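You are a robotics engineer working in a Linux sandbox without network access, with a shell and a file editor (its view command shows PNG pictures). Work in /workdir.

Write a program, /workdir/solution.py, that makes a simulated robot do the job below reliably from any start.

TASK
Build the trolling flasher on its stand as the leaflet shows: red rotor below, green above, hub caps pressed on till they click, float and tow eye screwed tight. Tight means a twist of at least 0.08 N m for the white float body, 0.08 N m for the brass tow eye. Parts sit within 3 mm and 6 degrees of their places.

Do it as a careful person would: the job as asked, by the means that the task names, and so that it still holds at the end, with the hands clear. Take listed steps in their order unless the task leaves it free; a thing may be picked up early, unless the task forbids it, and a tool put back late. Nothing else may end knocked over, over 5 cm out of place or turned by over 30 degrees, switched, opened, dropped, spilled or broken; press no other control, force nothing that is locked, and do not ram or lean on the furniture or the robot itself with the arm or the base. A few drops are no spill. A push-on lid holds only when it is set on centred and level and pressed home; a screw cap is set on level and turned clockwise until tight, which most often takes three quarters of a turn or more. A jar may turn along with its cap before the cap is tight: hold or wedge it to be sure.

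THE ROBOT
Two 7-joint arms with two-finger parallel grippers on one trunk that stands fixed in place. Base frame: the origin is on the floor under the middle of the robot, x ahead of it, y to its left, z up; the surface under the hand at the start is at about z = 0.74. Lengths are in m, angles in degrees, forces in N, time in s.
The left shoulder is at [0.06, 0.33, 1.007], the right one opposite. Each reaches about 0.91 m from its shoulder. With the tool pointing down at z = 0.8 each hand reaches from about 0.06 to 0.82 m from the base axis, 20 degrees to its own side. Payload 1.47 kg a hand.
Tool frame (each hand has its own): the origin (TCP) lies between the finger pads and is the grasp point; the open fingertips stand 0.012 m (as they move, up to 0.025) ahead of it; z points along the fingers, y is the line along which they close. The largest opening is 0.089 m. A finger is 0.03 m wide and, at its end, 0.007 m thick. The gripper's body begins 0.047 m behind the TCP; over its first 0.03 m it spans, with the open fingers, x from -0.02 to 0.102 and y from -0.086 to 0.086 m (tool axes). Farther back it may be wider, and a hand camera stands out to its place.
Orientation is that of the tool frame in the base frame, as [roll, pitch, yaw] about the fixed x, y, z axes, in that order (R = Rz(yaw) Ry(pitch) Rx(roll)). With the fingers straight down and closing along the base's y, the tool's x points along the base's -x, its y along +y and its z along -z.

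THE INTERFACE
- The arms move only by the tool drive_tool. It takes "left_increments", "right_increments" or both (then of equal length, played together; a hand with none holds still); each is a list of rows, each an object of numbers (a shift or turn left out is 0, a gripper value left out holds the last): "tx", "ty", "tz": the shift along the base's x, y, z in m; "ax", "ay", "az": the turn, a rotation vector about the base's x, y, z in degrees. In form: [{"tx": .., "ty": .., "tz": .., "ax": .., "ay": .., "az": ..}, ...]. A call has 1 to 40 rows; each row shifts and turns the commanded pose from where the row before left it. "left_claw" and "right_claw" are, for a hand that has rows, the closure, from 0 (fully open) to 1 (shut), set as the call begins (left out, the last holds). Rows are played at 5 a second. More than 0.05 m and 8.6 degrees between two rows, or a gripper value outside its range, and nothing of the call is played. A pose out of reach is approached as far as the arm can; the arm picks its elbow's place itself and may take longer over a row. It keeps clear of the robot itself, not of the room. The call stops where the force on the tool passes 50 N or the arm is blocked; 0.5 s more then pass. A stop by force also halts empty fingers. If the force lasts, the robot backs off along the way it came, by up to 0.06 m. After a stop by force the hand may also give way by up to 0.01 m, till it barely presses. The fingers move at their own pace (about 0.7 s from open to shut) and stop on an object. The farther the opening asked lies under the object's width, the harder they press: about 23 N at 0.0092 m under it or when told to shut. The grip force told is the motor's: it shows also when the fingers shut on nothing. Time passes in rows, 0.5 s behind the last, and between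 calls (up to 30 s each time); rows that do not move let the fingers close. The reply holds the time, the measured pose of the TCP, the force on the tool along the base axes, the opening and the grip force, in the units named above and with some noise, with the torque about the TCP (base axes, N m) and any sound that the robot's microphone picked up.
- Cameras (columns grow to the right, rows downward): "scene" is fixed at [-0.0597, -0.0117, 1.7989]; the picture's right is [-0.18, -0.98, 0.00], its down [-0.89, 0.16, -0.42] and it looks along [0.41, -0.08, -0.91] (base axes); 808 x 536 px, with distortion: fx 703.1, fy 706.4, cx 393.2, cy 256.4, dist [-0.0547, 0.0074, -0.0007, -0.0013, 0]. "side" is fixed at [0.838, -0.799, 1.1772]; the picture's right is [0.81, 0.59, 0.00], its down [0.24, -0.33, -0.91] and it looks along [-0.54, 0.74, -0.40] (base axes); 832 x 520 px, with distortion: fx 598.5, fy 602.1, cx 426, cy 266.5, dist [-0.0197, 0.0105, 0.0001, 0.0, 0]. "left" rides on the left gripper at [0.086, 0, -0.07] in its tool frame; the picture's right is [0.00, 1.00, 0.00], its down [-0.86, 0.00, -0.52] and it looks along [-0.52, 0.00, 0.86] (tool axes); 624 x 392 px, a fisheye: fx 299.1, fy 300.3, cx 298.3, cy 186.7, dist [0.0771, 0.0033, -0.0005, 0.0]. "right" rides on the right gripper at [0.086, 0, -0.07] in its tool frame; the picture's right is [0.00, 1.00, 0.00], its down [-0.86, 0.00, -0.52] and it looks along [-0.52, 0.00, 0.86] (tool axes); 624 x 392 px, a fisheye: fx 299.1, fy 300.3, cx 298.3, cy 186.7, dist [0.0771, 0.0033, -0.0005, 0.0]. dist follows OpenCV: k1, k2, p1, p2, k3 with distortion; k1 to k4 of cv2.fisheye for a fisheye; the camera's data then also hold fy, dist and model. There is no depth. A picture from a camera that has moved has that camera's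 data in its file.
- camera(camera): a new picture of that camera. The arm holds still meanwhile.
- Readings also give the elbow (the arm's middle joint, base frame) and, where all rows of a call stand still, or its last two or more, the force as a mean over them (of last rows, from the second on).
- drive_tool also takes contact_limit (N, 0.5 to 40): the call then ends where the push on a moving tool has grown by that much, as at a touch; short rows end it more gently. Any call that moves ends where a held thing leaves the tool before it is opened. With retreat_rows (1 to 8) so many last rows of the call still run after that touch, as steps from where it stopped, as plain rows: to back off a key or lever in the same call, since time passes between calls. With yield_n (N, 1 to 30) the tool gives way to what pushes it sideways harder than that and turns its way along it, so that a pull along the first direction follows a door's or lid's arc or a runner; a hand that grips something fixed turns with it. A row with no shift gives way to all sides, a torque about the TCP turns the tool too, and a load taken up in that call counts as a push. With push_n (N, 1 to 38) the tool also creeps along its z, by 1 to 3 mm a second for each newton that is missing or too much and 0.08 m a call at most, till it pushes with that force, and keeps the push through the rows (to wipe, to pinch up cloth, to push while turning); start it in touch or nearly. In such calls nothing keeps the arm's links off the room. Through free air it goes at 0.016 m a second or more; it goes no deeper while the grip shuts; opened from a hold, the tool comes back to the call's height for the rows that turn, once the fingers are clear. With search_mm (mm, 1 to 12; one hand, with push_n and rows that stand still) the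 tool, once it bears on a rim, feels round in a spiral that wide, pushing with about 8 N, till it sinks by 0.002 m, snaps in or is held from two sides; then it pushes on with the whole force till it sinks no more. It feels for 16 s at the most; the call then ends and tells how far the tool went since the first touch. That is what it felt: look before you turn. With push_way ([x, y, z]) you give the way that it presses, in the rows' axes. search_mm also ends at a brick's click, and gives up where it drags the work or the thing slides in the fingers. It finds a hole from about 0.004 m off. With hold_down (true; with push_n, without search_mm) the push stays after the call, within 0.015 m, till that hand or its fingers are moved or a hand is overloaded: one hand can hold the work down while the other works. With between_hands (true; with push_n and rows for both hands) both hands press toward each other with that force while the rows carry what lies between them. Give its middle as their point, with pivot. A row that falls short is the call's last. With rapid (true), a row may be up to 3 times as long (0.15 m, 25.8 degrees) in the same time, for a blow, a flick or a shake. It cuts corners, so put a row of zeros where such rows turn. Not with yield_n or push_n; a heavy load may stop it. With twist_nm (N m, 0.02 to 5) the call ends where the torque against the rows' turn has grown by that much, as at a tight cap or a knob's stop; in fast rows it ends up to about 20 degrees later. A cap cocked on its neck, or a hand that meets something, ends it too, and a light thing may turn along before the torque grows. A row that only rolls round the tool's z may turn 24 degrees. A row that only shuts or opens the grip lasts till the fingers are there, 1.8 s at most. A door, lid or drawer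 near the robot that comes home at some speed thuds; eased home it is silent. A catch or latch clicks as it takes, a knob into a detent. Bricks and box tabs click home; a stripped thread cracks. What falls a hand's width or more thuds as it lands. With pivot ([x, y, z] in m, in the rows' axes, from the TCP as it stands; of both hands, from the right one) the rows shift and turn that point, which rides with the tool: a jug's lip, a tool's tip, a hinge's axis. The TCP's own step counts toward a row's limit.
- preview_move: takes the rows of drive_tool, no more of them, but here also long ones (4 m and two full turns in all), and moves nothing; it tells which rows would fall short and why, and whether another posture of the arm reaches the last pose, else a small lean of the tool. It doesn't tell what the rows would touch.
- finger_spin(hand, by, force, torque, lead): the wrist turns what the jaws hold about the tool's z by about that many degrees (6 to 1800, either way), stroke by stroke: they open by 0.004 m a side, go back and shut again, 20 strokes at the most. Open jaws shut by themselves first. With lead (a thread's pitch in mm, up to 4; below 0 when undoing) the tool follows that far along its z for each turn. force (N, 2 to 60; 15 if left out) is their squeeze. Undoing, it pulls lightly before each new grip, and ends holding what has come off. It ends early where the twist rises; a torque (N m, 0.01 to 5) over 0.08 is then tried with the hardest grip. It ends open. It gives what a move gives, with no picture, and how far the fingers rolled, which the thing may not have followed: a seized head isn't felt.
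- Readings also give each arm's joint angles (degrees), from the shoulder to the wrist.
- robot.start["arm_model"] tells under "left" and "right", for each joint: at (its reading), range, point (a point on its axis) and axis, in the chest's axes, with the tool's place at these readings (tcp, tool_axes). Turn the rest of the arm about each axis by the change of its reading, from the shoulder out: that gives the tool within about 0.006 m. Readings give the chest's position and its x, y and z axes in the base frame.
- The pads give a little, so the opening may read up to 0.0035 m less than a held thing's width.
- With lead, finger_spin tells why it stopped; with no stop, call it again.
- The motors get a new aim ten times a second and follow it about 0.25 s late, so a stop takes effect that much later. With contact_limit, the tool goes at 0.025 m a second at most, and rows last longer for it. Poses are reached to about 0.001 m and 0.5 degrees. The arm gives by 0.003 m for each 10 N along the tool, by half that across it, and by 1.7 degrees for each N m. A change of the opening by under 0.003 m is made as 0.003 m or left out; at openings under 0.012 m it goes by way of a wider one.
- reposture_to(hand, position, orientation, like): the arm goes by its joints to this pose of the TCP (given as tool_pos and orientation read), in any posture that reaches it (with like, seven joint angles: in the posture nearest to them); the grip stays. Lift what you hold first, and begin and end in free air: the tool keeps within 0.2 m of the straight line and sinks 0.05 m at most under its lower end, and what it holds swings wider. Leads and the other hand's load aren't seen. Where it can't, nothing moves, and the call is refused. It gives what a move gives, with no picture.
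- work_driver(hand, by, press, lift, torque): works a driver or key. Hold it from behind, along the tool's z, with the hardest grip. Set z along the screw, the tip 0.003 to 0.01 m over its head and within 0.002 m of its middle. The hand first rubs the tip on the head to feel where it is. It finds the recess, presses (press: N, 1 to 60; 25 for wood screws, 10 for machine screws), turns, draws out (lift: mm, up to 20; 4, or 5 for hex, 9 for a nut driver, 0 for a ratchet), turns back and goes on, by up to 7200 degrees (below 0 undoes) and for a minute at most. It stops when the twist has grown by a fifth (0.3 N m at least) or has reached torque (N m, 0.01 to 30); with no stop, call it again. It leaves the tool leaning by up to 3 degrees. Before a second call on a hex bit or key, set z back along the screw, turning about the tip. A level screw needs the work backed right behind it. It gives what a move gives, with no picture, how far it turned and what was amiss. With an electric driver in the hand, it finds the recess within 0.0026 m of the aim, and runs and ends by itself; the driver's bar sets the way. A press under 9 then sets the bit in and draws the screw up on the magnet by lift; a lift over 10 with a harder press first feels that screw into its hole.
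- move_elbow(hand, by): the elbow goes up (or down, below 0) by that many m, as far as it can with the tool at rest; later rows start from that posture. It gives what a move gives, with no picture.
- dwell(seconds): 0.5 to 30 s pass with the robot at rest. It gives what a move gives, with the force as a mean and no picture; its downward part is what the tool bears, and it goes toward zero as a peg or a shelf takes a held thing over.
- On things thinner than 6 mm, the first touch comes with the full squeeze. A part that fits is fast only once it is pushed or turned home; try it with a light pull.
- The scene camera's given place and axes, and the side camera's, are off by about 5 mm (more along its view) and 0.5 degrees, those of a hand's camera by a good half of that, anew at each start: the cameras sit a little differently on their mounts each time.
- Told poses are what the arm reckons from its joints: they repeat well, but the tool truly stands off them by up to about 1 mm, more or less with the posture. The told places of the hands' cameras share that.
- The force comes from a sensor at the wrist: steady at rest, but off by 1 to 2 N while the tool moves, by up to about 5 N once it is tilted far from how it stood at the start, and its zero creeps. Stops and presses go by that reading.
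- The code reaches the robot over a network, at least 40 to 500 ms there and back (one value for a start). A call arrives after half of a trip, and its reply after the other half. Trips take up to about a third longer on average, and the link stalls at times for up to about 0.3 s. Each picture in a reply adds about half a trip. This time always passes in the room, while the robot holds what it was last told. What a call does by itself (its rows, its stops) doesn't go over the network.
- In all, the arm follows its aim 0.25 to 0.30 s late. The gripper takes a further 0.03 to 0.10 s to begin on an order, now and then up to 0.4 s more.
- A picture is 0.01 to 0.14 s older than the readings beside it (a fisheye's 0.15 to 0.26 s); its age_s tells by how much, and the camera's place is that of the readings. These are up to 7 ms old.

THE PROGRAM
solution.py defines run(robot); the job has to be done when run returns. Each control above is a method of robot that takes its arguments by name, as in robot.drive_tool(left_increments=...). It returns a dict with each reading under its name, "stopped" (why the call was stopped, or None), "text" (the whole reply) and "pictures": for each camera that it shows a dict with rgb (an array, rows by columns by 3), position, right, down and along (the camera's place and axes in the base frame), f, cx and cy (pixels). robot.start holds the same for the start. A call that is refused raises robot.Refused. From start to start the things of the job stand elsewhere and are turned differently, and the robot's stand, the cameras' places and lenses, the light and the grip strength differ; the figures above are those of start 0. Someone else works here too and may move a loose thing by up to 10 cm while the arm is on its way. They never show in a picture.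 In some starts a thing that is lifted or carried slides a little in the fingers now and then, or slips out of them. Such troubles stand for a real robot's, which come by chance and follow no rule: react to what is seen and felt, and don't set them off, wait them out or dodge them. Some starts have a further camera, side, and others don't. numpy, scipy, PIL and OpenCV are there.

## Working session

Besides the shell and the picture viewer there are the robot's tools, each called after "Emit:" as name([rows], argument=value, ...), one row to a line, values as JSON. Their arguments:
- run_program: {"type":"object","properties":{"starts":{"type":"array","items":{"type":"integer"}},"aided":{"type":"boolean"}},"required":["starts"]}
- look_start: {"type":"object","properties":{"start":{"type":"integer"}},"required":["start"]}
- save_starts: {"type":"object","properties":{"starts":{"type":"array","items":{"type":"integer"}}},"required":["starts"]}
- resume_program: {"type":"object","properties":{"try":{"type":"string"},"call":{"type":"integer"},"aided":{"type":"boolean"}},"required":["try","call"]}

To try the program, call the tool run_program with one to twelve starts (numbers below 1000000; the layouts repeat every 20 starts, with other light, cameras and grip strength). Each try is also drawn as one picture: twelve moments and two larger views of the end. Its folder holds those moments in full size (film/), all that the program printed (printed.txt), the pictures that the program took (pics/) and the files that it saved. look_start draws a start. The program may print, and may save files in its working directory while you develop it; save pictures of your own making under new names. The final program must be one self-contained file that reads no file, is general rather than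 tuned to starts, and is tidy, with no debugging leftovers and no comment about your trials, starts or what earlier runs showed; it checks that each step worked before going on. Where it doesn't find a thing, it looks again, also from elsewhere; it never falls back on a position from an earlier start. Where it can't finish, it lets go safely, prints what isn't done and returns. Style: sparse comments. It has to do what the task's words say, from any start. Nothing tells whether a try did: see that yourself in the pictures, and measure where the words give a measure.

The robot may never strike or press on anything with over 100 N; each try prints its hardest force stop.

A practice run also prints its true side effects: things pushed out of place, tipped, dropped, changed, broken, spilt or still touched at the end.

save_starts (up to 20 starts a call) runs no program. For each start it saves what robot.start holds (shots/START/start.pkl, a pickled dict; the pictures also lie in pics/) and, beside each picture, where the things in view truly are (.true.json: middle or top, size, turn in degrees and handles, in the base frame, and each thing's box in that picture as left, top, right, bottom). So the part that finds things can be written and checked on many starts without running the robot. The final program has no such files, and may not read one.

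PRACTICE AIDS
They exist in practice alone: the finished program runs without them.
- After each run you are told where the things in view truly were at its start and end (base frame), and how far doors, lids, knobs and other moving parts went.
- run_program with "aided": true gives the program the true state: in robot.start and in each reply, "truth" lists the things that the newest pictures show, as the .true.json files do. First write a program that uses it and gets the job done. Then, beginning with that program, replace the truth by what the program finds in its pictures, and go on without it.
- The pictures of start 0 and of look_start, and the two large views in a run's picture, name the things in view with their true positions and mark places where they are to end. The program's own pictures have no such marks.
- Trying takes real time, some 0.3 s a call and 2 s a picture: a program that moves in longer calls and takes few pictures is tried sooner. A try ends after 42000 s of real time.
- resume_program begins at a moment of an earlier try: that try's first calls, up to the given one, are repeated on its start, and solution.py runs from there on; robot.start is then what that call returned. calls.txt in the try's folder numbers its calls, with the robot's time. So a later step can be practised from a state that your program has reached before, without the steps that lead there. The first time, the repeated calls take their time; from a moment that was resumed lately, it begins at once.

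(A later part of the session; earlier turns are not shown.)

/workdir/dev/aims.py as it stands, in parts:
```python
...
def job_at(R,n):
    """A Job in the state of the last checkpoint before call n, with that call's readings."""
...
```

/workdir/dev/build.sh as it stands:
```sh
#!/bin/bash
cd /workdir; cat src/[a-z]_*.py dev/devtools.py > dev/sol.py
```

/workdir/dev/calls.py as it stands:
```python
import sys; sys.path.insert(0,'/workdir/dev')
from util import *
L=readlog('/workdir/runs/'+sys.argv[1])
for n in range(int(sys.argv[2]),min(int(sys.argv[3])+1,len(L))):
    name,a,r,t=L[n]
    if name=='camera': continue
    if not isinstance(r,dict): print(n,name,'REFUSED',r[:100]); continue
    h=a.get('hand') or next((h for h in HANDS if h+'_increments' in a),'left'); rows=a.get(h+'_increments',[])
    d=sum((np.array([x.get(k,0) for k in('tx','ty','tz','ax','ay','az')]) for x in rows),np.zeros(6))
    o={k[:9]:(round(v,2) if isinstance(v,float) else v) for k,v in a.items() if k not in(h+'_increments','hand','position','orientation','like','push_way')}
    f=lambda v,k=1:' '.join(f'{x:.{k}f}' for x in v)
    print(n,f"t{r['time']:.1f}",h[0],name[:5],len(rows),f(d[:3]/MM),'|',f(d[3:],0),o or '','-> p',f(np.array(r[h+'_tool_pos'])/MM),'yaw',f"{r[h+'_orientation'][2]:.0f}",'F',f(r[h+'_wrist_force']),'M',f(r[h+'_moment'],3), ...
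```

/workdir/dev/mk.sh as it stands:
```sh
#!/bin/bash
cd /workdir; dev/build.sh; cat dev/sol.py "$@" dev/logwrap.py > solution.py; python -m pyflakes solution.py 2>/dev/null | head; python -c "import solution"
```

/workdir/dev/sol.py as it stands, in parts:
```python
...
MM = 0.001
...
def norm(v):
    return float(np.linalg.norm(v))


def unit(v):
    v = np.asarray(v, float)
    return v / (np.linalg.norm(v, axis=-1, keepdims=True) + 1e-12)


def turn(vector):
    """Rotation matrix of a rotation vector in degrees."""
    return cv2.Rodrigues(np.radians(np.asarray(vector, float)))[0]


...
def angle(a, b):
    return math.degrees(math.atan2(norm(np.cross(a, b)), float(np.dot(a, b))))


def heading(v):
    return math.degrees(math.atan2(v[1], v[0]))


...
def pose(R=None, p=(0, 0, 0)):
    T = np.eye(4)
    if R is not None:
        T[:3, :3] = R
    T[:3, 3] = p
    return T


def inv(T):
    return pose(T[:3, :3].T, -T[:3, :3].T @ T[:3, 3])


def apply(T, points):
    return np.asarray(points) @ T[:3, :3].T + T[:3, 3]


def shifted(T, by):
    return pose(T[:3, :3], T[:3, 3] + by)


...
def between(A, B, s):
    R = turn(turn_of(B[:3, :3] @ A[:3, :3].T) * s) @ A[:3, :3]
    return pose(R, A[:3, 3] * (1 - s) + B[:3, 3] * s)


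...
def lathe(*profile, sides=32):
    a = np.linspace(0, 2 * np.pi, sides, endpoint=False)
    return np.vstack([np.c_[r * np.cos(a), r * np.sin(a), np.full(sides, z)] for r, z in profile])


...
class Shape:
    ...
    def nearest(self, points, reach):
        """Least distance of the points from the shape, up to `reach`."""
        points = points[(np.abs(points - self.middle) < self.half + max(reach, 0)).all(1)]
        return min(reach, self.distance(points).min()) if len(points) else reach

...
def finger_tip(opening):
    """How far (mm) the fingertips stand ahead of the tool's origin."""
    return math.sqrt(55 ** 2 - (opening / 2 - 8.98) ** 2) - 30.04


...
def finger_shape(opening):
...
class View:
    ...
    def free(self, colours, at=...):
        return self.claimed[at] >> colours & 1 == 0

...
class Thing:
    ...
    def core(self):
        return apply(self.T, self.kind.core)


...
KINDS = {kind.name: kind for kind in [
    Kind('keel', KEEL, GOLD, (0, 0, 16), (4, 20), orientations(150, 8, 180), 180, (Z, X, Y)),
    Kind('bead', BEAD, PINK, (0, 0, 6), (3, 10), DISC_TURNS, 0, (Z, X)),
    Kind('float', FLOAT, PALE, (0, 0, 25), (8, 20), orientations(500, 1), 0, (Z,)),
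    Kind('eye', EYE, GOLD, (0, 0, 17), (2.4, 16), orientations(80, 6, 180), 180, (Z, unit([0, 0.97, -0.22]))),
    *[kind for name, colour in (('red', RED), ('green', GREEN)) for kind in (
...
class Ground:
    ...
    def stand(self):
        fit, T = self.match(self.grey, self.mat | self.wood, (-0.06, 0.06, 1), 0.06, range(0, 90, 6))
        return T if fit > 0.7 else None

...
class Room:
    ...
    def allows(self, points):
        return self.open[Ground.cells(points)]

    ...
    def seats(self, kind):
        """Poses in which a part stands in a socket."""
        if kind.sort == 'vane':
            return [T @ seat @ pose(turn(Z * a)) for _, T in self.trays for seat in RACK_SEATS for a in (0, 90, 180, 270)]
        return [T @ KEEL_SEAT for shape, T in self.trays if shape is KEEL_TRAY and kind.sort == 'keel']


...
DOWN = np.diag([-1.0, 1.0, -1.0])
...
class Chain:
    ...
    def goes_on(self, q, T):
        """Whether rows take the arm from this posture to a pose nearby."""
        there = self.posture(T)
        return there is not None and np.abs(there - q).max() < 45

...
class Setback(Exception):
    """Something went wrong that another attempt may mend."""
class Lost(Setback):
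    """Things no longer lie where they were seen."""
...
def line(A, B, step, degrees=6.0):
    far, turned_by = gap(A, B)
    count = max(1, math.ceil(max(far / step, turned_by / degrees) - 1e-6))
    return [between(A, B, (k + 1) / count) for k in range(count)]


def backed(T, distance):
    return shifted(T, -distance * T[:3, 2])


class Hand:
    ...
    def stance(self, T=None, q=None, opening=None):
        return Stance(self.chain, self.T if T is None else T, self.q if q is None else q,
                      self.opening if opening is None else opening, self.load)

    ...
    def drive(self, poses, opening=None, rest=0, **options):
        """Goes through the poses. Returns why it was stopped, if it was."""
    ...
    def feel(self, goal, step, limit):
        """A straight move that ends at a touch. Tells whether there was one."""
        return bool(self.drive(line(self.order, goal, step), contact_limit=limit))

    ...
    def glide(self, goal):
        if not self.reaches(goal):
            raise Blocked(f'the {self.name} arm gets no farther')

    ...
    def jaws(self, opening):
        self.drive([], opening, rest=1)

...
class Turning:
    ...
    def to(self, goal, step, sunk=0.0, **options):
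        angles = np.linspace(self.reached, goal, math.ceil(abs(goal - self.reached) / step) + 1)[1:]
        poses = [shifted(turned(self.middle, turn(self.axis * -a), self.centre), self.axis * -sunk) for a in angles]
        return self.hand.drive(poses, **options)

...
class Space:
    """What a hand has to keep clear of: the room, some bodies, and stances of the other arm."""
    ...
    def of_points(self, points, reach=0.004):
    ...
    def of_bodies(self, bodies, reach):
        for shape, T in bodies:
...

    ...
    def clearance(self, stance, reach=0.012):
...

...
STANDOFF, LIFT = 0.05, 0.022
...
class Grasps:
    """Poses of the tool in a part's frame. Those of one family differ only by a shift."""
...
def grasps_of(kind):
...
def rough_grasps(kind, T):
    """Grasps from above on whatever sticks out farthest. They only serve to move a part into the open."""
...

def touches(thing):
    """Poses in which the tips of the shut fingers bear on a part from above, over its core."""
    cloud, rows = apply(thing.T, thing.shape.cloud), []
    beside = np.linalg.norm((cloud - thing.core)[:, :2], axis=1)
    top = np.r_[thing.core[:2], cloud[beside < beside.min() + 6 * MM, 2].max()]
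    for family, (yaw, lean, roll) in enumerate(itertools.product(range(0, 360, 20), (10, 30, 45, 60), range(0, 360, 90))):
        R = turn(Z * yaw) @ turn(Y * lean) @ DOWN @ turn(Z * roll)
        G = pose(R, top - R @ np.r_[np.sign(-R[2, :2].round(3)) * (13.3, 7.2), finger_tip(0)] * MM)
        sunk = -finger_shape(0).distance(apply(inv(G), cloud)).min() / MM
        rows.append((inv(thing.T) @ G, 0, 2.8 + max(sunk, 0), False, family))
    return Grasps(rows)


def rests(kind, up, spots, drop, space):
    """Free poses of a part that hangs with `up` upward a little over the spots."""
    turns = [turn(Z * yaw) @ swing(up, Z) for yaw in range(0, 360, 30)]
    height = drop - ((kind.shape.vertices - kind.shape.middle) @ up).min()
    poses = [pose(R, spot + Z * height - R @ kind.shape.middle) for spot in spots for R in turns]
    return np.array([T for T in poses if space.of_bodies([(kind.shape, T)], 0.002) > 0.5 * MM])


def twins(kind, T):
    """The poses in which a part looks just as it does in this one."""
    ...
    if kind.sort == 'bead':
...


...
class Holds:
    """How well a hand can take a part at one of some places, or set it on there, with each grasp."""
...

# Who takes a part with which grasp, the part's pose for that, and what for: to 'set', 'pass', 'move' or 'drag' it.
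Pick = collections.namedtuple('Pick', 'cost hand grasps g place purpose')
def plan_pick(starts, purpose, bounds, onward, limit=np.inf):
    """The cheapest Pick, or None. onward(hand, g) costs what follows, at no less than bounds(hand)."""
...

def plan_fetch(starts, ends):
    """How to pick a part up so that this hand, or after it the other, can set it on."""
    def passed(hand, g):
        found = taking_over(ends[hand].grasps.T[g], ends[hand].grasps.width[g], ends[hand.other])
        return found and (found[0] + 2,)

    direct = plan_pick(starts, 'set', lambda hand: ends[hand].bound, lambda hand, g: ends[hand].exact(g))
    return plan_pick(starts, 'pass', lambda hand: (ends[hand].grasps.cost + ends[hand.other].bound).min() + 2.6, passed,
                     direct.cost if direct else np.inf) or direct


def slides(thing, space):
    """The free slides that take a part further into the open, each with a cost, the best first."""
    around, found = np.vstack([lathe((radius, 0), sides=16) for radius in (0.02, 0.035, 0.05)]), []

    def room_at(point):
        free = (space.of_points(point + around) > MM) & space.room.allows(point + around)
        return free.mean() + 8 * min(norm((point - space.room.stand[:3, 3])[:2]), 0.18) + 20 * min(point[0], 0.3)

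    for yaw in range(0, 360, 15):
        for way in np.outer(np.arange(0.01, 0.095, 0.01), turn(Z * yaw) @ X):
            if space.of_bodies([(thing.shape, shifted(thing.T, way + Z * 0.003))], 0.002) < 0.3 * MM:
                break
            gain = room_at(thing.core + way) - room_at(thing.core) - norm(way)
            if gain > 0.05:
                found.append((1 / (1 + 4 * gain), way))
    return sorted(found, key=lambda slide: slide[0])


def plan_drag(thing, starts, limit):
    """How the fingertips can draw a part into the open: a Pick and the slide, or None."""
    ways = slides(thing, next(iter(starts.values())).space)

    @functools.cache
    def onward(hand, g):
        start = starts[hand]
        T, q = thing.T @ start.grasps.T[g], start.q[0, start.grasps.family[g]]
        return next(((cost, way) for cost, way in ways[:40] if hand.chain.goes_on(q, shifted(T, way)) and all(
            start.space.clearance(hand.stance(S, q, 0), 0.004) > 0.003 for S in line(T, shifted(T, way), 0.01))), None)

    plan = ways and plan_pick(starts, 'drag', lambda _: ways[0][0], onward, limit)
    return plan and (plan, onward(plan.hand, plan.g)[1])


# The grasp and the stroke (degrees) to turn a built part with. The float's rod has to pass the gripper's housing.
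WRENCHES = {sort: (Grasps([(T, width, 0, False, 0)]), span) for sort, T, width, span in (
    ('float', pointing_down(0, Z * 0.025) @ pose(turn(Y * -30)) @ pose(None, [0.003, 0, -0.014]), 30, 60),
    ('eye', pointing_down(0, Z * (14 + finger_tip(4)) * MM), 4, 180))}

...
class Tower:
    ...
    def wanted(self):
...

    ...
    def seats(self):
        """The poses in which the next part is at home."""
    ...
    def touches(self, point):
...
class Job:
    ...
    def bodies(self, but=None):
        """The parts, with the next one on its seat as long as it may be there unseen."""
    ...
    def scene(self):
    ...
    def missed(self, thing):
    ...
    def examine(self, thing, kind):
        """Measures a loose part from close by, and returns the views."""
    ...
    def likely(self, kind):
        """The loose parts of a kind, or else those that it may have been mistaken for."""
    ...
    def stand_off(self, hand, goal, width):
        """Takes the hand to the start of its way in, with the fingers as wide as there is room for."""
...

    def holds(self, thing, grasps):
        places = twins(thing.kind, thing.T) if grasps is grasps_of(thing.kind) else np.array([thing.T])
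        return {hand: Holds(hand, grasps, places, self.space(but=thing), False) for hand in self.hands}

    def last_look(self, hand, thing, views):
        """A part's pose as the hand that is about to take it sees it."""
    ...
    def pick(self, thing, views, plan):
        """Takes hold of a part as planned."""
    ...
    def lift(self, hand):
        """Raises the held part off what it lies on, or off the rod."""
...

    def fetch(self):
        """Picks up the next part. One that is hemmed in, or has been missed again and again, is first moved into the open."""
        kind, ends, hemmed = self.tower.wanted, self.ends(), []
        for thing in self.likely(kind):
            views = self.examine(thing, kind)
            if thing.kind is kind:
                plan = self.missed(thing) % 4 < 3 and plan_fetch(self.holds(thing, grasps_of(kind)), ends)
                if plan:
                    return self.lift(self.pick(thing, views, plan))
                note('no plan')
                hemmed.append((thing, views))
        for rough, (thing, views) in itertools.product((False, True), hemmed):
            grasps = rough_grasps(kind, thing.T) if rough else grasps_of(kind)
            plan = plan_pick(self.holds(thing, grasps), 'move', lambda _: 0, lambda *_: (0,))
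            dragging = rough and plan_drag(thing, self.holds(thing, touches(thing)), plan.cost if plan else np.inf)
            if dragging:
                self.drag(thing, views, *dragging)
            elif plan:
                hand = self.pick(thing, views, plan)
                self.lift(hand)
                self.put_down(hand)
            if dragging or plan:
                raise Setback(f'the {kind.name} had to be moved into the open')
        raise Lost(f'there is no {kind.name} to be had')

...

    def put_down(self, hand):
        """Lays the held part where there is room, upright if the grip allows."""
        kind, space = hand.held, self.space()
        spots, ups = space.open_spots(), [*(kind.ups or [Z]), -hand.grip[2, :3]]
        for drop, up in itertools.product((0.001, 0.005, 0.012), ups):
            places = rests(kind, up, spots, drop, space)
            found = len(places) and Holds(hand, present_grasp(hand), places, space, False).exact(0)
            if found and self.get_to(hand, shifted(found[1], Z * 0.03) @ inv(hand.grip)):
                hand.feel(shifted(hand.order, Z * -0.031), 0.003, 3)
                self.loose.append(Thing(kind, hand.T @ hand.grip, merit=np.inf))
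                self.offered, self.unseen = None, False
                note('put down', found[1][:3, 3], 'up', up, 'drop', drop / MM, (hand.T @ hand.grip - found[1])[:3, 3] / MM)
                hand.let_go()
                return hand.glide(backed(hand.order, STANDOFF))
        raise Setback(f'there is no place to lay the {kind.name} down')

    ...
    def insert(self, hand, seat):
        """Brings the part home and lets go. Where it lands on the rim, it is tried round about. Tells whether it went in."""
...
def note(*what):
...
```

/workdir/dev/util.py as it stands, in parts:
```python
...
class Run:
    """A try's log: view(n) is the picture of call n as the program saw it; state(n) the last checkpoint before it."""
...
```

```bash
cd /workdir && cat > tmp/ed.py <<'E'
import sys; sys.path.insert(0,'/workdir/dev'); from sub import sub,between
sub('l','''        hand.drive(line(hand.order, shifted(hand.order, way), 0.004), push_n=max(1.0, float(3 + free[2])), push_way=[0, 0, -1])
''','''        hand.drive([shifted(hand.order, Z * -0.002)], rest=2)
        note('pressed', (hand.T - goal)[:3, 3] / MM, hand.force - free)
        hand.feel(shifted(hand.order, way), 0.005, 8)
''')
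E
python tmp/ed.py; cat > tmp/stop1.py <<'E'


_accept = Job.accept
def accept(self, T, D):
    if _accept(self, T, D): raise TimeoutError('accepted')
    return False
Job.accept = accept
_drag = Job.drag
def drag(self, thing, views, plan, way):
    old = thing.T
    _drag(self, thing, views, plan, way)
    self.drags = getattr(self, 'drags', 0) + 1
    if self.drags > 2: self.scene(); raise TimeoutError('dragged')
Job.drag = drag
_plan_drag = plan_drag
def plan_drag(thing, starts, limit): return _plan_drag(thing, starts, np.inf)
E
dev/mk.sh tmp/stop1.py
```

```text
(no output)
```

Emit:
resume_program(try="021_start133", call=179)

```text
start 133: the program ran to its end; ended at 448 s after 111 calls; force stops 0; side effects: none; picture: runs/024_start133/film.png
truly, at the start (base frame, m): rigging stand middle [0.455, -0.002, 0.756], turned -90.0 degrees; yellow keel weight middle [0.353, 0.078, 0.783], turned -49.0 degrees; pink spacer bead middle [0.424, 0.39, 0.746], turned 8.0 degrees; pink spacer bead middle [0.31, 0.145, 0.758], turned -90.0 degrees; pink spacer bead middle [0.31, -0.205, 0.758], turned -90.0 degrees; red rotor hub middle [0.267, 0.211, 0.762], turned -12.0 degrees; red leaf vane middle [0.457, 0.333, 0.766], turned 0.0 degrees; red leaf vane middle [0.457, 0.271, 0.766], turned 0.0 degrees; red leaf vane middle [0.457, 0.209, 0.766], turned 0.0 degrees; red leaf vane middle [0.458, 0.101, 0.75], turned -3.0 degrees; green rotor hub middle [0.256, -0.441, 0.759], turned 45.0 degrees; green leaf vane middle [0.457, -0.207, 0.766], turned 0.0 degrees; green leaf vane middle [0.457, -0.269, 0.766], turned 0.0 degrees; green leaf vane middle [0.508, -0.365, 0.765], turned -175.0 degrees; green leaf vane middle [0.343, -0.4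, 0.762], turned -89.0 degrees; red hub cap middle [0.34, 0.254, 0.757], turned -90.0 degrees
truly, at the end (base frame, m): rigging stand middle [0.455, -0.002, 0.756], turned -90.0 degrees; yellow keel weight middle [0.455, -0.003, 0.799], turned -89.0 degrees; pink spacer bead middle [0.455, -0.003, 0.794], turned -68.0 degrees; pink spacer bead middle [0.31, 0.145, 0.758], turned -90.0 degrees; pink spacer bead middle [0.31, -0.205, 0.758], turned -90.0 degrees; red rotor hub middle [0.454, -0.003, 0.812], turned 0.0 degrees; red leaf vane middle [0.507, -0.004, 0.814], turned -1.0 degrees; red leaf vane middle [0.4, -0.003, 0.814], turned 180.0 degrees; red leaf vane middle [0.454, 0.051, 0.814], turned 90.0 degrees; red leaf vane middle [0.456, 0.1, 0.752], turned 4.0 degrees; green rotor hub middle [0.256, -0.441, 0.759], turned 45.0 degrees; green leaf vane middle [0.457, -0.207, 0.766], turned 0.0 degrees; green leaf vane middle [0.457, -0.269, 0.766], turned 0.0 degrees; green leaf vane middle [0.508, -0.365, 0.765], turned -175.0 degrees; green leaf vane middle [0.343, -0.4, 0.762], turned -89.0 degrees; red hub cap middle [0.34, 0.254, 0.757], turned -90.0 degrees
eback (most recent call last):
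  File "solution.py", line 2936, in run
    _run(_Logged(robot))
    ~~~~^^^^^^^^^^^^^^^^
  File "solution.py", line 2770, in run
    resumed(Job, robot).build()
    ~~~~~~~~~~~~~~~~~~~~~~~~~^^
  File "solution.py", line 2753, in build
    self.advance()
    ~~~~~~~~~~~~^^
  File "solution.py", line 2728, in advance
    self.fetch()
    ~~~~~~~~~~^^
  File "solution.py", line 2402, in fetch
    self.drag(thing, views, *dragging)
    ~~~~~~~~~^^^^^^^^^^^^^^^^^^^^^^^^^
  File "solution.py", line 2884, in drag
    if self.drags > 2: self.scene(); raise TimeoutError('dragged')
                                     ^^^^^^^^^^^^^^^^^^^^^^^^^^^^^
TimeoutError: dragged

cpu 53 calls 111 MB 279
```

```bash
cd /workdir; cut -c1-200 runs/024_start133/notes.txt | grep -v "^ "
```

```text
[1 t260 c1] ======== step 6 red vane []
[7 t270 c3] examined red vane free 1228.0 moved [-0.35 -0.55 -0.21] tilt 28.5 28.86 0.97 0.58
[7 t270 c3] no plan
[7 t270 c4] drag 3.35 left lean 10.0 way [-90.   0.   0.] [[ 0.98  0.   -0.17]
[11 t277 c4] last look [ 1.09 -0.79 0.91] 0.12 0.97 0.74
[14 t283 c4] stopped left stopped in row 7 (left hand): the force on the tool changed by as much as was asked; the commanded pose now lies on the row's line, as far along as th [-0.4 0.4 0.5] [-0.05 -
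[14 t283 c4] touched [ 0.23 -0.18 -0.35] [-0.3 0.2 0.5]
[15 t285 c4] pressed [ 0.63 -0.58 -0.65] [-1.3 0.5 3.9]
[16 t289 c4] dragged [-90.3 0.3 -2.2] [0. 0. 0.]
[18 t291 c4] SETBACK Setback the red vane had to be moved into the open
[18 t291 c4] ======== step 6 red vane []
[24 t297 c6] examined red vane free 0 moved [-0.14 -2.44 1.83] tilt 28.86 25.76 0.01 0.07
[24 t297 c6] SETBACK Lost the red vane is not where it was
[27 t303 c6] making way for left
[51 t325 c22] survey [ 0.45 -0. ] 90.4 [('red cap', [340, 255, 754], 0, 1635), ('red vane', [420, 101, 752], 44, 1198), ('green cap', [340, -313, 754], 0, 1953), ('green hub', [257, -441, 754], 14, 22
[51 t325 c22] ======== step 6 red vane []
[55 t344 c25] examined red vane free 1280.99 moved [-0.8 -0.28 0.69] tilt 44.45 45.01 0.95 0.21
[55 t344 c26] no plan
[55 t344 c27] drag 3.27 left lean 10.0 way [-90.   0.   0.] [[ 0.64 -0.75 -0.13]
[57 t351 c27] last look [ 0.11 -0.41 -0.58] 0.91 0.96 0.78
[60 t357 c27] stopped left stopped in row 8 (left hand): the force on the tool changed by as much as was asked; the commanded pose now lies on the row's line, as far along as th [ 0.1 0.2 -0.2] [-0.03
[60 t357 c27] touched [-0.73 0.37 -2.19] [ 0.3 0.2 -0.2]
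[61 t358 c27] pressed [-0.63 0.57 -2.59] [-1.4 1.6 3.9]
[62 t363 c27] dragged [-89.9 -0.4 -2. ] [ 0.1 0.6 -0.4]
[64 t364 c27] SETBACK Setback the red vane had to be moved into the open
[64 t364 c27] ======== step 6 red vane []
[70 t371 c30] examined red vane free 0 moved [-3.43 0.83 -1.69] tilt 45.01 58.19 0.01 0.09
[70 t371 c30] SETBACK Lost the red vane is not where it was
[96 t400 c47] survey [ 0.45 -0. ] 90.4 [('red cap', [340, 255, 754], 0, 1640), ('red vane', [420, 100, 752], 46, 1076), ('green cap', [340, -314, 754], 0, 2022), ('green hub', [257, -441, 754], 14, 24
[96 t400 c47] ======== step 6 red vane []
[101 t426 c50] examined red vane free 1284.2 moved [0.22 0.4 0.46] tilt 46.36 46.66 0.98 0.76
[101 t426 c51] no plan
[101 t426 c53] drag 3.47 left lean 10.0 way [-86.93 -23.29   0.  ] [[-0.64  0.75 -0.13]
[103 t434 c53] last look [ 0.7 -0.09 -1.08] 0.19 0.97 0.79
[106 t440 c53] stopped left stopped in row 6 (left hand): the force on the tool changed by as much as was asked; the commanded pose now lies on the row's line, as far along as th [ 0. 0.3 -0.3] [-0.06
[106 t440 c53] touched [ 0.28 -0.13 -1.58] [ 0.1 0.1 -0.1]
[107 t441 c53] pressed [ 0.28 0.07 -1.88] [-1.5 1.2 4.2]
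[108 t446 c53] dragged [-86.9 -23.5 -2.4] [ 0. 0.3 -0.1]
[111 t448 c53] Traceback (most recent call last):
TimeoutError: dragged
```

```bash
cd /workdir && cat > tmp/ed.py <<'E'
import sys; sys.path.insert(0,'/workdir/dev'); from sub import sub,between
between('j','def touches(thing):','def rests(kind','''def behind(thing, way):
    """Poses in which the shut fingers stand ready to push a part along the way."""
    cloud, rows = apply(thing.T, thing.shape.cloud), []
    foot, backs = np.r_[thing.core[:2], cloud[:, 2].min() + 0.003], np.outer(np.arange(0.008, 0.11, 0.003), -unit(way))
    leans = [0 * Z] + [turn(Z * yaw) @ X * lean for yaw in range(0, 360, 45) for lean in (20, 40, 55)]
    for family, (lean, roll) in enumerate(itertools.product(leans, range(0, 360, 90))):
        R = turn(Z * heading(way)) @ turn(lean) @ DOWN @ turn(Z * roll)
        G = pose(R, foot - R @ np.r_[0, 0, finger_tip(0)] * MM + Z * (np.abs(R[2, :2]) @ (13.3, 7.2)) * MM)
        near = [finger_shape(0).nearest(apply(inv(G), cloud - back), 0.004) < 0.004 for back in backs]
        back = backs[min(np.flatnonzero(near).max(initial=0) + 1, len(backs) - 1)]
        rows.append((inv(thing.T) @ shifted(G, back), 0, 2.4 + 20 * norm(back) + 0.2 * (roll % 180 == 0), False, family))
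    return Grasps(rows)


''')
sub('j',"'move' or 'drag' it","'move' or 'push' it")
between('j','def slides(thing, space):','# The grasp and the stroke','''def slides(thing, space):
    """The free slides that take a part further into the open, each with a cost, the best first."""
    around, found = np.vstack([lathe((radius, 0), sides=16) for radius in (0.02, 0.035, 0.05)]), []

    def room_at(point):
        free = (space.of_points(point + around) > MM) & space.room.allows(point + around)
        return free.mean() + 8 * min(norm((point - space.room.stand[:3, 3])[:2]), 0.18) + 20 * min(point[0], 0.3)

    for yaw in range(0, 360, 15):
        for way in np.outer((0.015, 0.03, 0.045, 0.06), turn(Z * yaw) @ X):
            if space.of_bodies([(thing.shape, shifted(thing.T, way + Z * 0.003))], 0.002) < 0.3 * MM:
                break
            gain = room_at(thing.core + way) - room_at(thing.core) - norm(way)
            if gain > 0.03:
                found.append((1 / (1 + 6 * gain), way))
    return sorted(found, key=lambda slide: slide[0])[:24]


def plan_push(thing, hands, space, limit):
    """How the shut fingers can push a part into the open: a Pick and the fingers' way, or None."""
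    best = None
    for cost, way in slides(thing, space):
        grasps, way = behind(thing, way), way + 0.005 * unit(way)
        starts = {hand: Holds(hand, grasps, np.array([thing.T]), space, False) for hand in hands}

        def onward(hand, g):
            T, q = thing.T @ grasps.T[g], starts[hand].q[0, g]
            return hand.chain.goes_on(q, shifted(T, way)) and all(
                space.clearance(hand.stance(S, q, 0), 0.003) > 0.002 for S in line(T, shifted(T, way), 0.008)) and (cost,)

        plan = plan_pick(starts, 'push', lambda _: cost, onward, limit)
        if plan:
            best, limit = (plan, way), plan.cost
    return best


''')
between('l','''    def fetch(self):''','''    def put_down(''','''    def overhung(self):
        """The loose parts that the fingers could not get at once the vanes of this rotor are on."""
        if self.tower.wanted.sort != 'vane':
            return []
        vanes = [(self.tower.wanted.shape, T) for T in self.tower.seats()]
        return [thing for thing in self.loose if norm((thing.core - self.room.stand[:3, 3])[:2]) < 0.14 and self.missed(thing) < 2
                and thing in self.likely(thing.kind) and not plan_move(self.holds(thing, grasps_of(thing.kind), vanes))]

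    def fetch(self):
        """Picks up the next part. One that is hemmed in, or has been missed again and again, is first moved into the open."""
        kind, ends, hemmed, urgent = self.tower.wanted, self.ends(), [], self.overhung()
        if urgent: note('urgent', [(thing.kind.name, thing.core) for thing in urgent])
        for thing in urgent + self.likely(kind):
            views = self.examine(thing, thing.kind if thing in urgent else kind)
            if thing.kind is kind:
                plan = self.missed(thing) % 4 < 3 and plan_fetch(self.holds(thing, grasps_of(kind)), ends)
                if plan:
                    return self.lift(self.pick(thing, views, plan))
                note('no plan')
                hemmed.append((thing, views))
            if thing in urgent:
                self.move_out(thing, views)
                self.misses.append(thing.core)
        for thing, views in hemmed:
            self.move_out(thing, views)
        raise Lost(f'there is no {kind.name} to be had')

    def move_out(self, thing, views):
        """Moves a part into the open, which counts as a setback. Does nothing if there is no way to."""
        plan = plan_move(self.holds(thing, grasps_of(thing.kind)))
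        if not plan:
            plan = plan_move(self.holds(thing, rough_grasps(thing.kind, thing.T)))
            pushing = plan_push(thing, self.hands, self.space(but=thing), plan.cost if plan else np.inf)
            if pushing:
                self.push(thing, views, *pushing)
                raise Lost(f'the {thing.kind.name} had to be pushed into the open')
        if plan:
            hand = self.pick(thing, views, plan)
            self.lift(hand)
            self.put_down(hand)
            raise Setback(f'the {thing.kind.name} had to be moved into the open')

    def push(self, thing, views, plan, way):
        hand, goal = plan.hand, thing.T @ plan.grasps.T[plan.g]
        note('push', plan.cost, hand.name, 'lean', angle(goal[:3, 2], -Z), 'way', way / MM, 'from', (goal[:3, 3] - thing.core) / MM)
        hand.tried.append(goal)
        self.misses.append(thing.core)
        self.stand_off(hand, goal, 0)
        goal = shifted(goal, apply(self.last_look(hand, thing, views), thing.kind.core) - thing.core)
        hand.jaws(0)
        hand.feel(goal, 0.005, 4)
        note('behind', (hand.T - goal)[:3, 3] / MM, hand.force)
        hand.feel(shifted(hand.order, way), 0.004, 3)
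        note('pushed', (hand.T - goal)[:3, 3] / MM, hand.force)
        hand.glide(shifted(hand.order, -0.003 * unit(way)))
        hand.glide(backed(hand.order, STANDOFF))

''')
sub('l','''    def holds(self, thing, grasps):
        places = twins(thing.kind, thing.T) if grasps is grasps_of(thing.kind) else np.array([thing.T])
        return {hand: Holds(hand, grasps, places, self.space(but=thing), False) for hand in self.hands}''','''    def holds(self, thing, grasps, more=()):
        places = twins(thing.kind, thing.T) if grasps is grasps_of(thing.kind) else np.array([thing.T])
        space = Space(self.room, self.bodies(thing) + list(more))
        return {hand: Holds(hand, grasps, places, space, False) for hand in self.hands}''')
sub('j','''def plan_fetch(starts, ends):''','''def plan_move(starts):
    return plan_pick(starts, 'move', lambda _: 0, lambda *_: (0,))


def plan_fetch(starts, ends):''')
E
python tmp/ed.py; dev/build.sh; export OMP_NUM_THREADS=1
cat > tmp/t1.py <<'E'
import sys; sys.path.insert(0,'/workdir/dev')
from aims import *
R=Run('021_start133')
for n in (179,220,263):
    job=job_at(R,n); thing=job.likely(KINDS['red vane'])[0]; print(n,thing.core,thing.T[:3,0])
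    t=time.time(); sp=job.space(but=thing)
    ws=slides(thing,sp); print(len(ws),[(round(c,2),(w[:2]*1000).round().tolist()) for c,w in ws],time.time()-t)
    d=plan_push(thing,job.hands,sp,np.inf); print(time.time()-t)
    if d:
        p,way=d; T=thing.T@p.grasps.T[p.g]; print(p.cost,p.hand.name,way,angle(T[:3,2],-Z),p.grasps.cost[p.g]); print(T)
for n in (100,125):
    job=job_at(R,n); t=time.time(); print(n,[(x.kind.name,x.core) for x in job.overhung()],time.time()-t)
E
python tmp/t1.py
```

```text
179 [0.423 0.105 0.754] [ 0.997 -0.062 -0.047]
7 [(np.float64(0.46), [-60.0, 0.0]), (np.float64(0.51), [-45.0, 0.0]), (np.float64(0.52), [-58.0, -16.0]), (np.float64(0.59), [-43.0, -12.0]), (np.float64(0.66), [-30.0, 0.0]), (np.float64(0.67), [-52.0, -30.0]), (np.float64(0.71), [-39.0, -23.0])] 0.03779435157775879
2.5572407245635986
220 [0.435 0.08  0.749] [ 0.965 -0.25   0.082]
24 [(np.float64(0.34), [-60.0, 0.0]), (np.float64(0.34), [-58.0, 16.0]), (np.float64(0.4), [-43.0, 12.0]), (np.float64(0.41), [-45.0, 0.0]), (np.float64(0.45), [-52.0, 30.0]), (np.float64(0.49), [-26.0, 15.0]), (np.float64(0.52), [-39.0, 22.0]), (np.float64(0.53), [-30.0, 0.0]), (np.float64(0.54), [-43.0, -12.0]), (np.float64(0.6), [-29.0, 8.0]), (np.float64(0.61), [-4.0, 14.0]), (np.float64(0.62), [0.0, 15.0]), (np.float64(0.62), [-21.0, 21.0]), (np.float64(0.64), [26.0, 15.0]), (np.float64(0.68), [-7.0, 13.0]), (np.float64(0.68), [-15.0, 26.0]), (np.float64(0.7), [4.0, 14.0]), (np.float64(0.7), [-14.0, 4.0]), (np.float64(0.78), [-11.0, 11.0]), (np.float64(0.78), [39.0, 22.0]), (np.float64(0.79), [-15.0, 0.0]), (np.float64(0.83), [15.0, 26.0]), (np.float64(0.83), [8.0, 13.0]), (np.float64(0.84), [-13.0, 7.0])] 0.03571438789367676
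5.880734205245972
4.413558446743105 left [0.03  0.017 0.   ] 39.999999999999986 2.8599999999846664
[[ 0.383 -0.866  0.321  0.407]
 [-0.663 -0.5   -0.557  0.082]
 [ 0.643  0.    -0.766  0.771]
 [ 0.     0.     0.     1.   ]]
263 [0.443 0.076 0.75 ] [ 0.97  -0.227  0.092]
24 [(np.float64(0.29), [-58.0, 16.0]), (np.float64(0.31), [-60.0, 0.0]), (np.float64(0.33), [-52.0, 30.0]), (np.float64(0.34), [-39.0, 22.0]), (np.float64(0.38), [-43.0, 12.0]), (np.float64(0.39), [-21.0, 21.0]), (np.float64(0.42), [-32.0, 32.0]), (np.float64(0.42), [-26.0, 15.0]), (np.float64(0.43), [-29.0, 8.0]), (np.float64(0.43), [-45.0, 0.0]), (np.float64(0.43), [21.0, 21.0]), (np.float64(0.46), [-15.0, 26.0]), (np.float64(0.49), [15.0, 26.0]), (np.float64(0.5), [-8.0, 29.0]), (np.float64(0.5), [-14.0, 4.0]), (np.float64(0.5), [0.0, 30.0]), (np.float64(0.52), [8.0, 29.0]), (np.float64(0.52), [26.0, 15.0]), (np.float64(0.53), [-13.0, 7.0]), (np.float64(0.53), [-4.0, 14.0]), (np.float64(0.53), [0.0, 15.0]), (np.float64(0.54), [-7.0, 13.0]), (np.float64(0.55), [4.0, 14.0]), (np.float64(0.56), [-30.0, 0.0])] 0.034748077392578125
5.246125936508179
4.693857025580694 left [0.03  0.017 0.   ] 40.000000000000014 2.8599999999846664
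[[ 0.383 -0.866  0.321  0.415]
 [-0.663 -0.5   -0.557  0.078]
 [ 0.643  0.    -0.766  0.772]
 [ 0.     0.     0.     1.   ]]
100 [('red vane', array([0.423, 0.104, 0.755]))] 0.4658496379852295
125 [('red vane', array([0.423, 0.104, 0.755]))] 0.08472061157226562
```

```bash
cd /workdir && cat > tmp/stop1.py <<'E'


_accept = Job.accept
def accept(self, T, D):
    if _accept(self, T, D): raise TimeoutError('accepted')
    return False
Job.accept = accept
E
dev/mk.sh tmp/stop1.py; (nohup tmp/bg2.sh 0 >/dev/null 2>&1 &) ; cat tmp/bg2.sh
```

```text
#!/bin/bash
cd /workdir; export OMP_NUM_THREADS=1
for w in $(seq $1 2 19); do REFUSE=0.15 SEED=1 nice -n 10 timeout 900 python dev/mock.py $w; done > tmp/all_$1.txt 2>&1
```

Emit:
resume_program(try="021_start133", call=179)

```text
start 133: the program ran to its end; ended at 858 s after 247 calls; force stops 0; side effects: none; picture: runs/025_start133/film.png
truly, at the start (base frame, m): rigging stand middle [0.455, -0.002, 0.756], turned -90.0 degrees; yellow keel weight middle [0.353, 0.078, 0.783], turned -49.0 degrees; pink spacer bead middle [0.424, 0.39, 0.746], turned 8.0 degrees; pink spacer bead middle [0.31, 0.145, 0.758], turned -90.0 degrees; pink spacer bead middle [0.31, -0.205, 0.758], turned -90.0 degrees; red rotor hub middle [0.267, 0.211, 0.762], turned -12.0 degrees; red leaf vane middle [0.457, 0.333, 0.766], turned 0.0 degrees; red leaf vane middle [0.457, 0.271, 0.766], turned 0.0 degrees; red leaf vane middle [0.457, 0.209, 0.766], turned 0.0 degrees; red leaf vane middle [0.458, 0.101, 0.75], turned -3.0 degrees; green rotor hub middle [0.256, -0.441, 0.759], turned 45.0 degrees; green leaf vane middle [0.457, -0.207, 0.766], turned 0.0 degrees; green leaf vane middle [0.457, -0.269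, 0.766], turned 0.0 degrees; green leaf vane middle [0.508, -0.365, 0.765], turned -175.0 degrees; green leaf vane middle [0.343, -0.4, 0.762], turned -89.0 degrees; red hub cap middle [0.34, 0.254, 0.757], turned -90.0 degrees
truly, at the end (base frame, m): rigging stand middle [0.455, -0.002, 0.756], turned -90.0 degrees; yellow keel weight middle [0.455, -0.003, 0.799], turned -89.0 degrees; pink spacer bead middle [0.455, -0.003, 0.794], turned -68.0 degrees; pink spacer bead middle [0.266, 0.325, 0.747], turned -176.0 degrees; pink spacer bead middle [0.31, -0.205, 0.758], turned -90.0 degrees; red rotor hub middle [0.454, -0.003, 0.812], turned 0.0 degrees; red leaf vane middle [0.507, -0.004, 0.814], turned -1.0 degrees; red leaf vane middle [0.4, -0.003, 0.814], turned 180.0 degrees; red leaf vane middle [0.454, 0.051, 0.814], turned 90.0 degrees; red leaf vane middle [0.48, 0.081, 0.751], turned 15.0 degrees; green rotor hub middle [0.256, -0.441, 0.759], turned 45.0 degrees; green leaf vane middle [0.457, -0.207, 0.766], turned 0.0 degrees; green leaf vane middle [0.457, -0.269, 0.766], turned 0.0 degrees; green leaf vane middle [0.508, -0.365, 0.765], turned -175.0 degrees; green leaf vane middle [0.343, -0.4, 0.762], turned -89.0 degrees; red hub cap middle [0.297, 0.527, 0.745], turned -77.0 degrees
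Not done: red vane, red cap, float, bead, green hub, green vane, green vane, green vane, green vane, green cap, bead, eye (there is no red vane to be had)
cpu 326 calls 247 MB 288
```

```bash
cd /workdir; cut -c1-200 runs/025_start133/notes.txt | grep -v "^ "; cat tmp/all_0.txt | cut -c1-200
```

```text
[1 t260 c1] ======== step 6 red vane []
[1 t260 c2] urgent [('red vane', array([0.42, 0.1 , 0.75]))]
[7 t270 c3] examined red vane free 1221.74 moved [ 0.28 0.58 -0.12] tilt 28.5 28.42 0.97 0.51
[7 t270 c3] no plan
[7 t270 c6] plan 6.43 left width 56.73 q 5.61 lean 0.0 move rough
[10 t281 c6] last look [ 0. -0.89 -0.25] 0.95 0.97 0.82
[12 t285 c6] at grasp [-0.21 0.01 0.35] [-0.1 0.2 0.1] gape 4.5
[13 t286 c6] shut 25.5 of 56.73 [-2.6 -0.8 9.6] 28.1
[16 t291 c6] heard thud
[16 t291 c6] stopped left stopped (left hand): the held thing left the tool; the commanded pose is now the measured one [ 0.1 0.9 -0.5] [-0.12 0.03 0. ]
[16 t291 c6] SETBACK Lost the red vane slipped out of the fingers
[19 t294 c6] making way for left
[43 t318 c24] survey [ 0.45 -0. ] 90.4 [('red cap', [297, 528, 742], 0, 1922), ('red vane', [446, 72, 749], 173, 898), ('green hub', [257, -441, 754], 14, 2614), ('green cap', [339, -313, 754], 0, 193
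[43 t318 c24] ======== step 6 red vane []
[43 t318 c25] urgent [('red vane', array([0.45, 0.07, 0.75]))]
[48 t344 c26] examined red vane free 1058.28 moved [ 0.04 1.21 -0.14] tilt 172.98 173.42 0.97 0.53
[48 t344 c27] no plan
[53 t366 c42] examined red vane free 1179.98 moved [ 0.54 -0.39 -0.83] tilt 173.42 173.4 0.99 0.7
[53 t366 c43] no plan
[53 t366 c76] SETBACK Lost there is no red vane to be had
[74 t417 c96] survey [ 0.45 -0. ] 90.4 [('red cap', [297, 528, 742], 0, 1593), ('red vane', [447, 72, 749], 173, 1104), ('green cap', [340, -313, 754], 0, 2028), ('green hub', [257, -440, 755], 14, 24
[74 t417 c96] ======== step 6 red vane []
[79 t444 c99] examined red vane free 1056.28 moved [-0.31 1.18 -0.44] tilt 172.99 173.41 0.98 0.74
[79 t444 c100] no plan
[79 t444 c114] SETBACK Lost there is no red vane to be had
[104 t484 c133] survey [ 0.45 -0. ] 90.4 [('red cap', [297, 527, 742], 0, 1819), ('red vane', [446, 71, 749], 173, 1247), ('green cap', [340, -314, 754], 0, 1831), ('green hub', [257, -441, 754], 14, 
[104 t484 c133] ======== step 6 red vane []
[110 t514 c136] examined red vane free 975.94 moved [ 0.4 1.52 -0.01] tilt 172.71 173.34 0.97 0.76
[110 t514 c138] no plan
[110 t514 c152] SETBACK Lost there is no red vane to be had
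[131 t555 c171] survey [ 0.45 -0. ] 90.4 [('red cap', [296, 528, 742], 0, 1538), ('red vane', [447, 72, 750], 173, 1105), ('green cap', [340, -313, 754], 0, 1941), ('green hub', [257, -440, 754], 14, 
[131 t555 c171] ======== step 6 red vane []
[136 t581 c174] examined red vane free 1080.77 moved [ 0.03 0.83 -0.54] tilt 173.08 173.32 0.98 0.73
[136 t581 c176] no plan
[136 t581 c191] SETBACK Lost there is no red vane to be had
[157 t623 c208] survey [ 0.45 -0. ] 90.4 [('red cap', [296, 528, 742], 0, 1601), ('red vane', [447, 72, 750], 173, 1094), ('green cap', [340, -314, 754], 0, 2025), ('green hub', [257, -441, 754], 14, 
[157 t623 c208] ======== step 6 red vane []
[162 t647 c211] examined red vane free 1073.33 moved [ 0.38 1.19 -0.73] tilt 172.85 173.36 0.96 0.33
[162 t647 c212] no plan
[162 t647 c225] SETBACK Lost there is no red vane to be had
[187 t687 c243] survey [ 0.45 -0. ] 90.4 [('red cap', [296, 527, 742], 0, 1820), ('red vane', [447, 71, 749], 173, 1249), ('green cap', [340, -314, 754], 0, 1828), ('green hub', [257, -441, 754], 14, 
[187 t687 c243] ======== step 6 red vane []
[193 t716 c246] examined red vane free 978.08 moved [0.19 1.56 0.04] tilt 172.61 173.22 0.97 0.73
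[193 t716 c247] no plan
[193 t716 c259] SETBACK Lost there is no red vane to be had
[214 t752 c277] survey [ 0.45 -0. ] 90.4 [('red cap', [297, 528, 742], 0, 1490), ('red vane', [447, 72, 749], 173, 1125), ('green cap', [340, -314, 754], 0, 1927), ('green hub', [257, -441, 755], 14, 
[214 t752 c277] ======== step 6 red vane []
[219 t777 c280] examined red vane free 1043.35 moved [-0.95 0.3 0.06] tilt 172.71 173.59 0.96 0.3
[219 t777 c281] no plan
[219 t777 c294] SETBACK Lost there is no red vane to be had
[240 t815 c310] survey [ 0.45 -0. ] 90.4 [('red cap', [297, 528, 742], 0, 1628), ('red vane', [447, 72, 749], 173, 1107), ('green cap', [340, -314, 754], 0, 2026), ('green hub', [257, -441, 754], 14, 
[240 t815 c310] ======== step 6 red vane []
[245 t838 c313] examined red vane free 1078.99 moved [ 0.29 0.96 -0.94] tilt 173.06 173.41 0.98 0.68
[245 t838 c315] no plan
[245 t838 c326] SETBACK Lost there is no red vane to be had
start 0 The flasher is built.
  sim 982 calls 634 pics 139 twists [0.27, 0.35] cpu 104
start 2 The flasher is built.
  sim 978 calls 639 pics 137 twists [0.27, 0.35] cpu 94
start 4 The flasher is built.
  sim 978 calls 625 pics 139 twists [0.27, 0.35] cpu 89
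start 6 The flasher is built.
  sim 994 calls 646 pics 139 twists [0.27, 0.34] cpu 97
start 8 The flasher is built.
  sim 1075 calls 677 pics 144 twists [0.27, 0.35] cpu 119
[508 t785 c92] SETBACK Setback the green vane had to be moved into the open
start 10   SHORT 449 left
  SHORT 450 left
  SHORT 464 left
  SHORT 465 left
  SHORT 477 left
  SHORT 478 left
The flasher is built.
  sim 939 calls 617 pics 138 twists [0.27, 0.35] cpu 118
[453 t659 c80] SETBACK Blocked the left hand has no free way
[468 t683 c86] SETBACK Blocked the left hand has no free way
[481 t705 c91] SETBACK Blocked the left hand has no free way
[498 t730 c95] SETBACK Setback the green cap had to be moved into the open
start 12 The flasher is built.
  sim 994 calls 643 pics 144 twists [0.25, 0.34] cpu 120
[495 t741 c91] SETBACK Setback the green vane had to be moved into the open
start 14 The flasher is built.
  sim 1066 calls 698 pics 156 twists [0.27, 0.33] cpu 138
[156 t213 c36] SETBACK Setback the red vane had to be moved into the open
[207 t283 c46] SETBACK Setback the red vane had to be moved into the open
[527 t773 c108] SETBACK Setback the green vane had to be moved into the open
start 16 The flasher is built.
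  sim 962 calls 609 pics 133 twists [0.27, 0.35] cpu 93
start 18 The flasher is built.
  sim 990 calls 645 pics 138 twists [0.27, 0.35] cpu 104
[563 t817 c95] SETBACK Setback the eye had to be moved into the open
```

```bash
cd /workdir; python dev/calls.py 025_start133 10 19 | cut -c1-200; ls runs/025_start133/pics | head -30; ls runs/025_start133/film
```

```text
11 t282.0 l drive 2 -0.4 0.0 -0.3 | -1 0 0 {'left_claw': 0.26} -> p 437.5 118.2 825.4 yaw 110 F -0.2 0.3 0.0 M -0.050 -0.030 0.010 o 65.7 
12 t284.8 l drive 11 -0.3 -0.8 -50.3 | 0 0 0 {'contact_l': 5} -> p 436.9 117.5 774.7 yaw 110 F -0.1 0.2 0.1 M -0.040 0.000 0.000 o 65.7 
13 t286.3 l drive 1 0.0 0.0 0.0 | 0 0 0 {'left_claw': 1.0} -> p 438.5 114.7 779.5 yaw 110 F -2.6 -0.8 9.6 M -0.020 -0.130 -0.080 o 25.5 
14 t287.1 l drive 1 0.0 0.0 22.0 | 0 0 0  -> p 436.4 116.9 795.8 yaw 110 F 0.6 0.1 -3.5 M -0.130 -0.020 -0.130 o 25.5 
15 t289.3 l drive 7 -0.2 129.7 78.7 | -0 0 -0  -> p 437.1 246.7 875.0 yaw 110 F -0.1 0.1 -3.7 M -0.220 -0.160 0.030 o 24.3 
16 t291.3 l repos 0 0.0 0.0 0.0 | 0 0 0  -> p 464.4 268.7 874.5 yaw 81 F 0.1 0.9 -0.5 M -0.120 0.030 0.000 o 0.0 STOP
17 t292.7 l drive 1 0.0 0.0 0.0 | 0 0 0 {'left_claw': 0.0} -> p 464.2 268.3 874.6 yaw 81 F 0.2 0.4 -0.2 M -0.070 0.040 0.010 o 88.9 
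18 t294.3 l repos 0 0.0 0.0 0.0 | 0 0 0  -> p 314.7 51.2 939.8 yaw 0 F -0.2 0.2 0.1 M -0.030 -0.020 -0.010 o 88.9 
210_right.json
210_right.png
214_left.json
214_left.png
217_left.json
217_left.png
221_left.json
221_left.png
231_left.json
231_left.png
234_left.json
234_left.png
236_left.json
236_left.png
238_left.json
238_left.png
240_left.json
240_left.png
242_left.json
242_left.png
245_right.json
245_right.png
247_right.json
247_right.png
249_right.json
249_right.png
251_right.json
251_right.png
253_right.json
253_right.png
00_259s.png
01_291s.png
02_318s.png
03_399s.png
04_440s.png
05_484s.png
06_540s.png
07_602s.png
08_666s.png
09_752s.png
10_816s.png
11_858s.png
```

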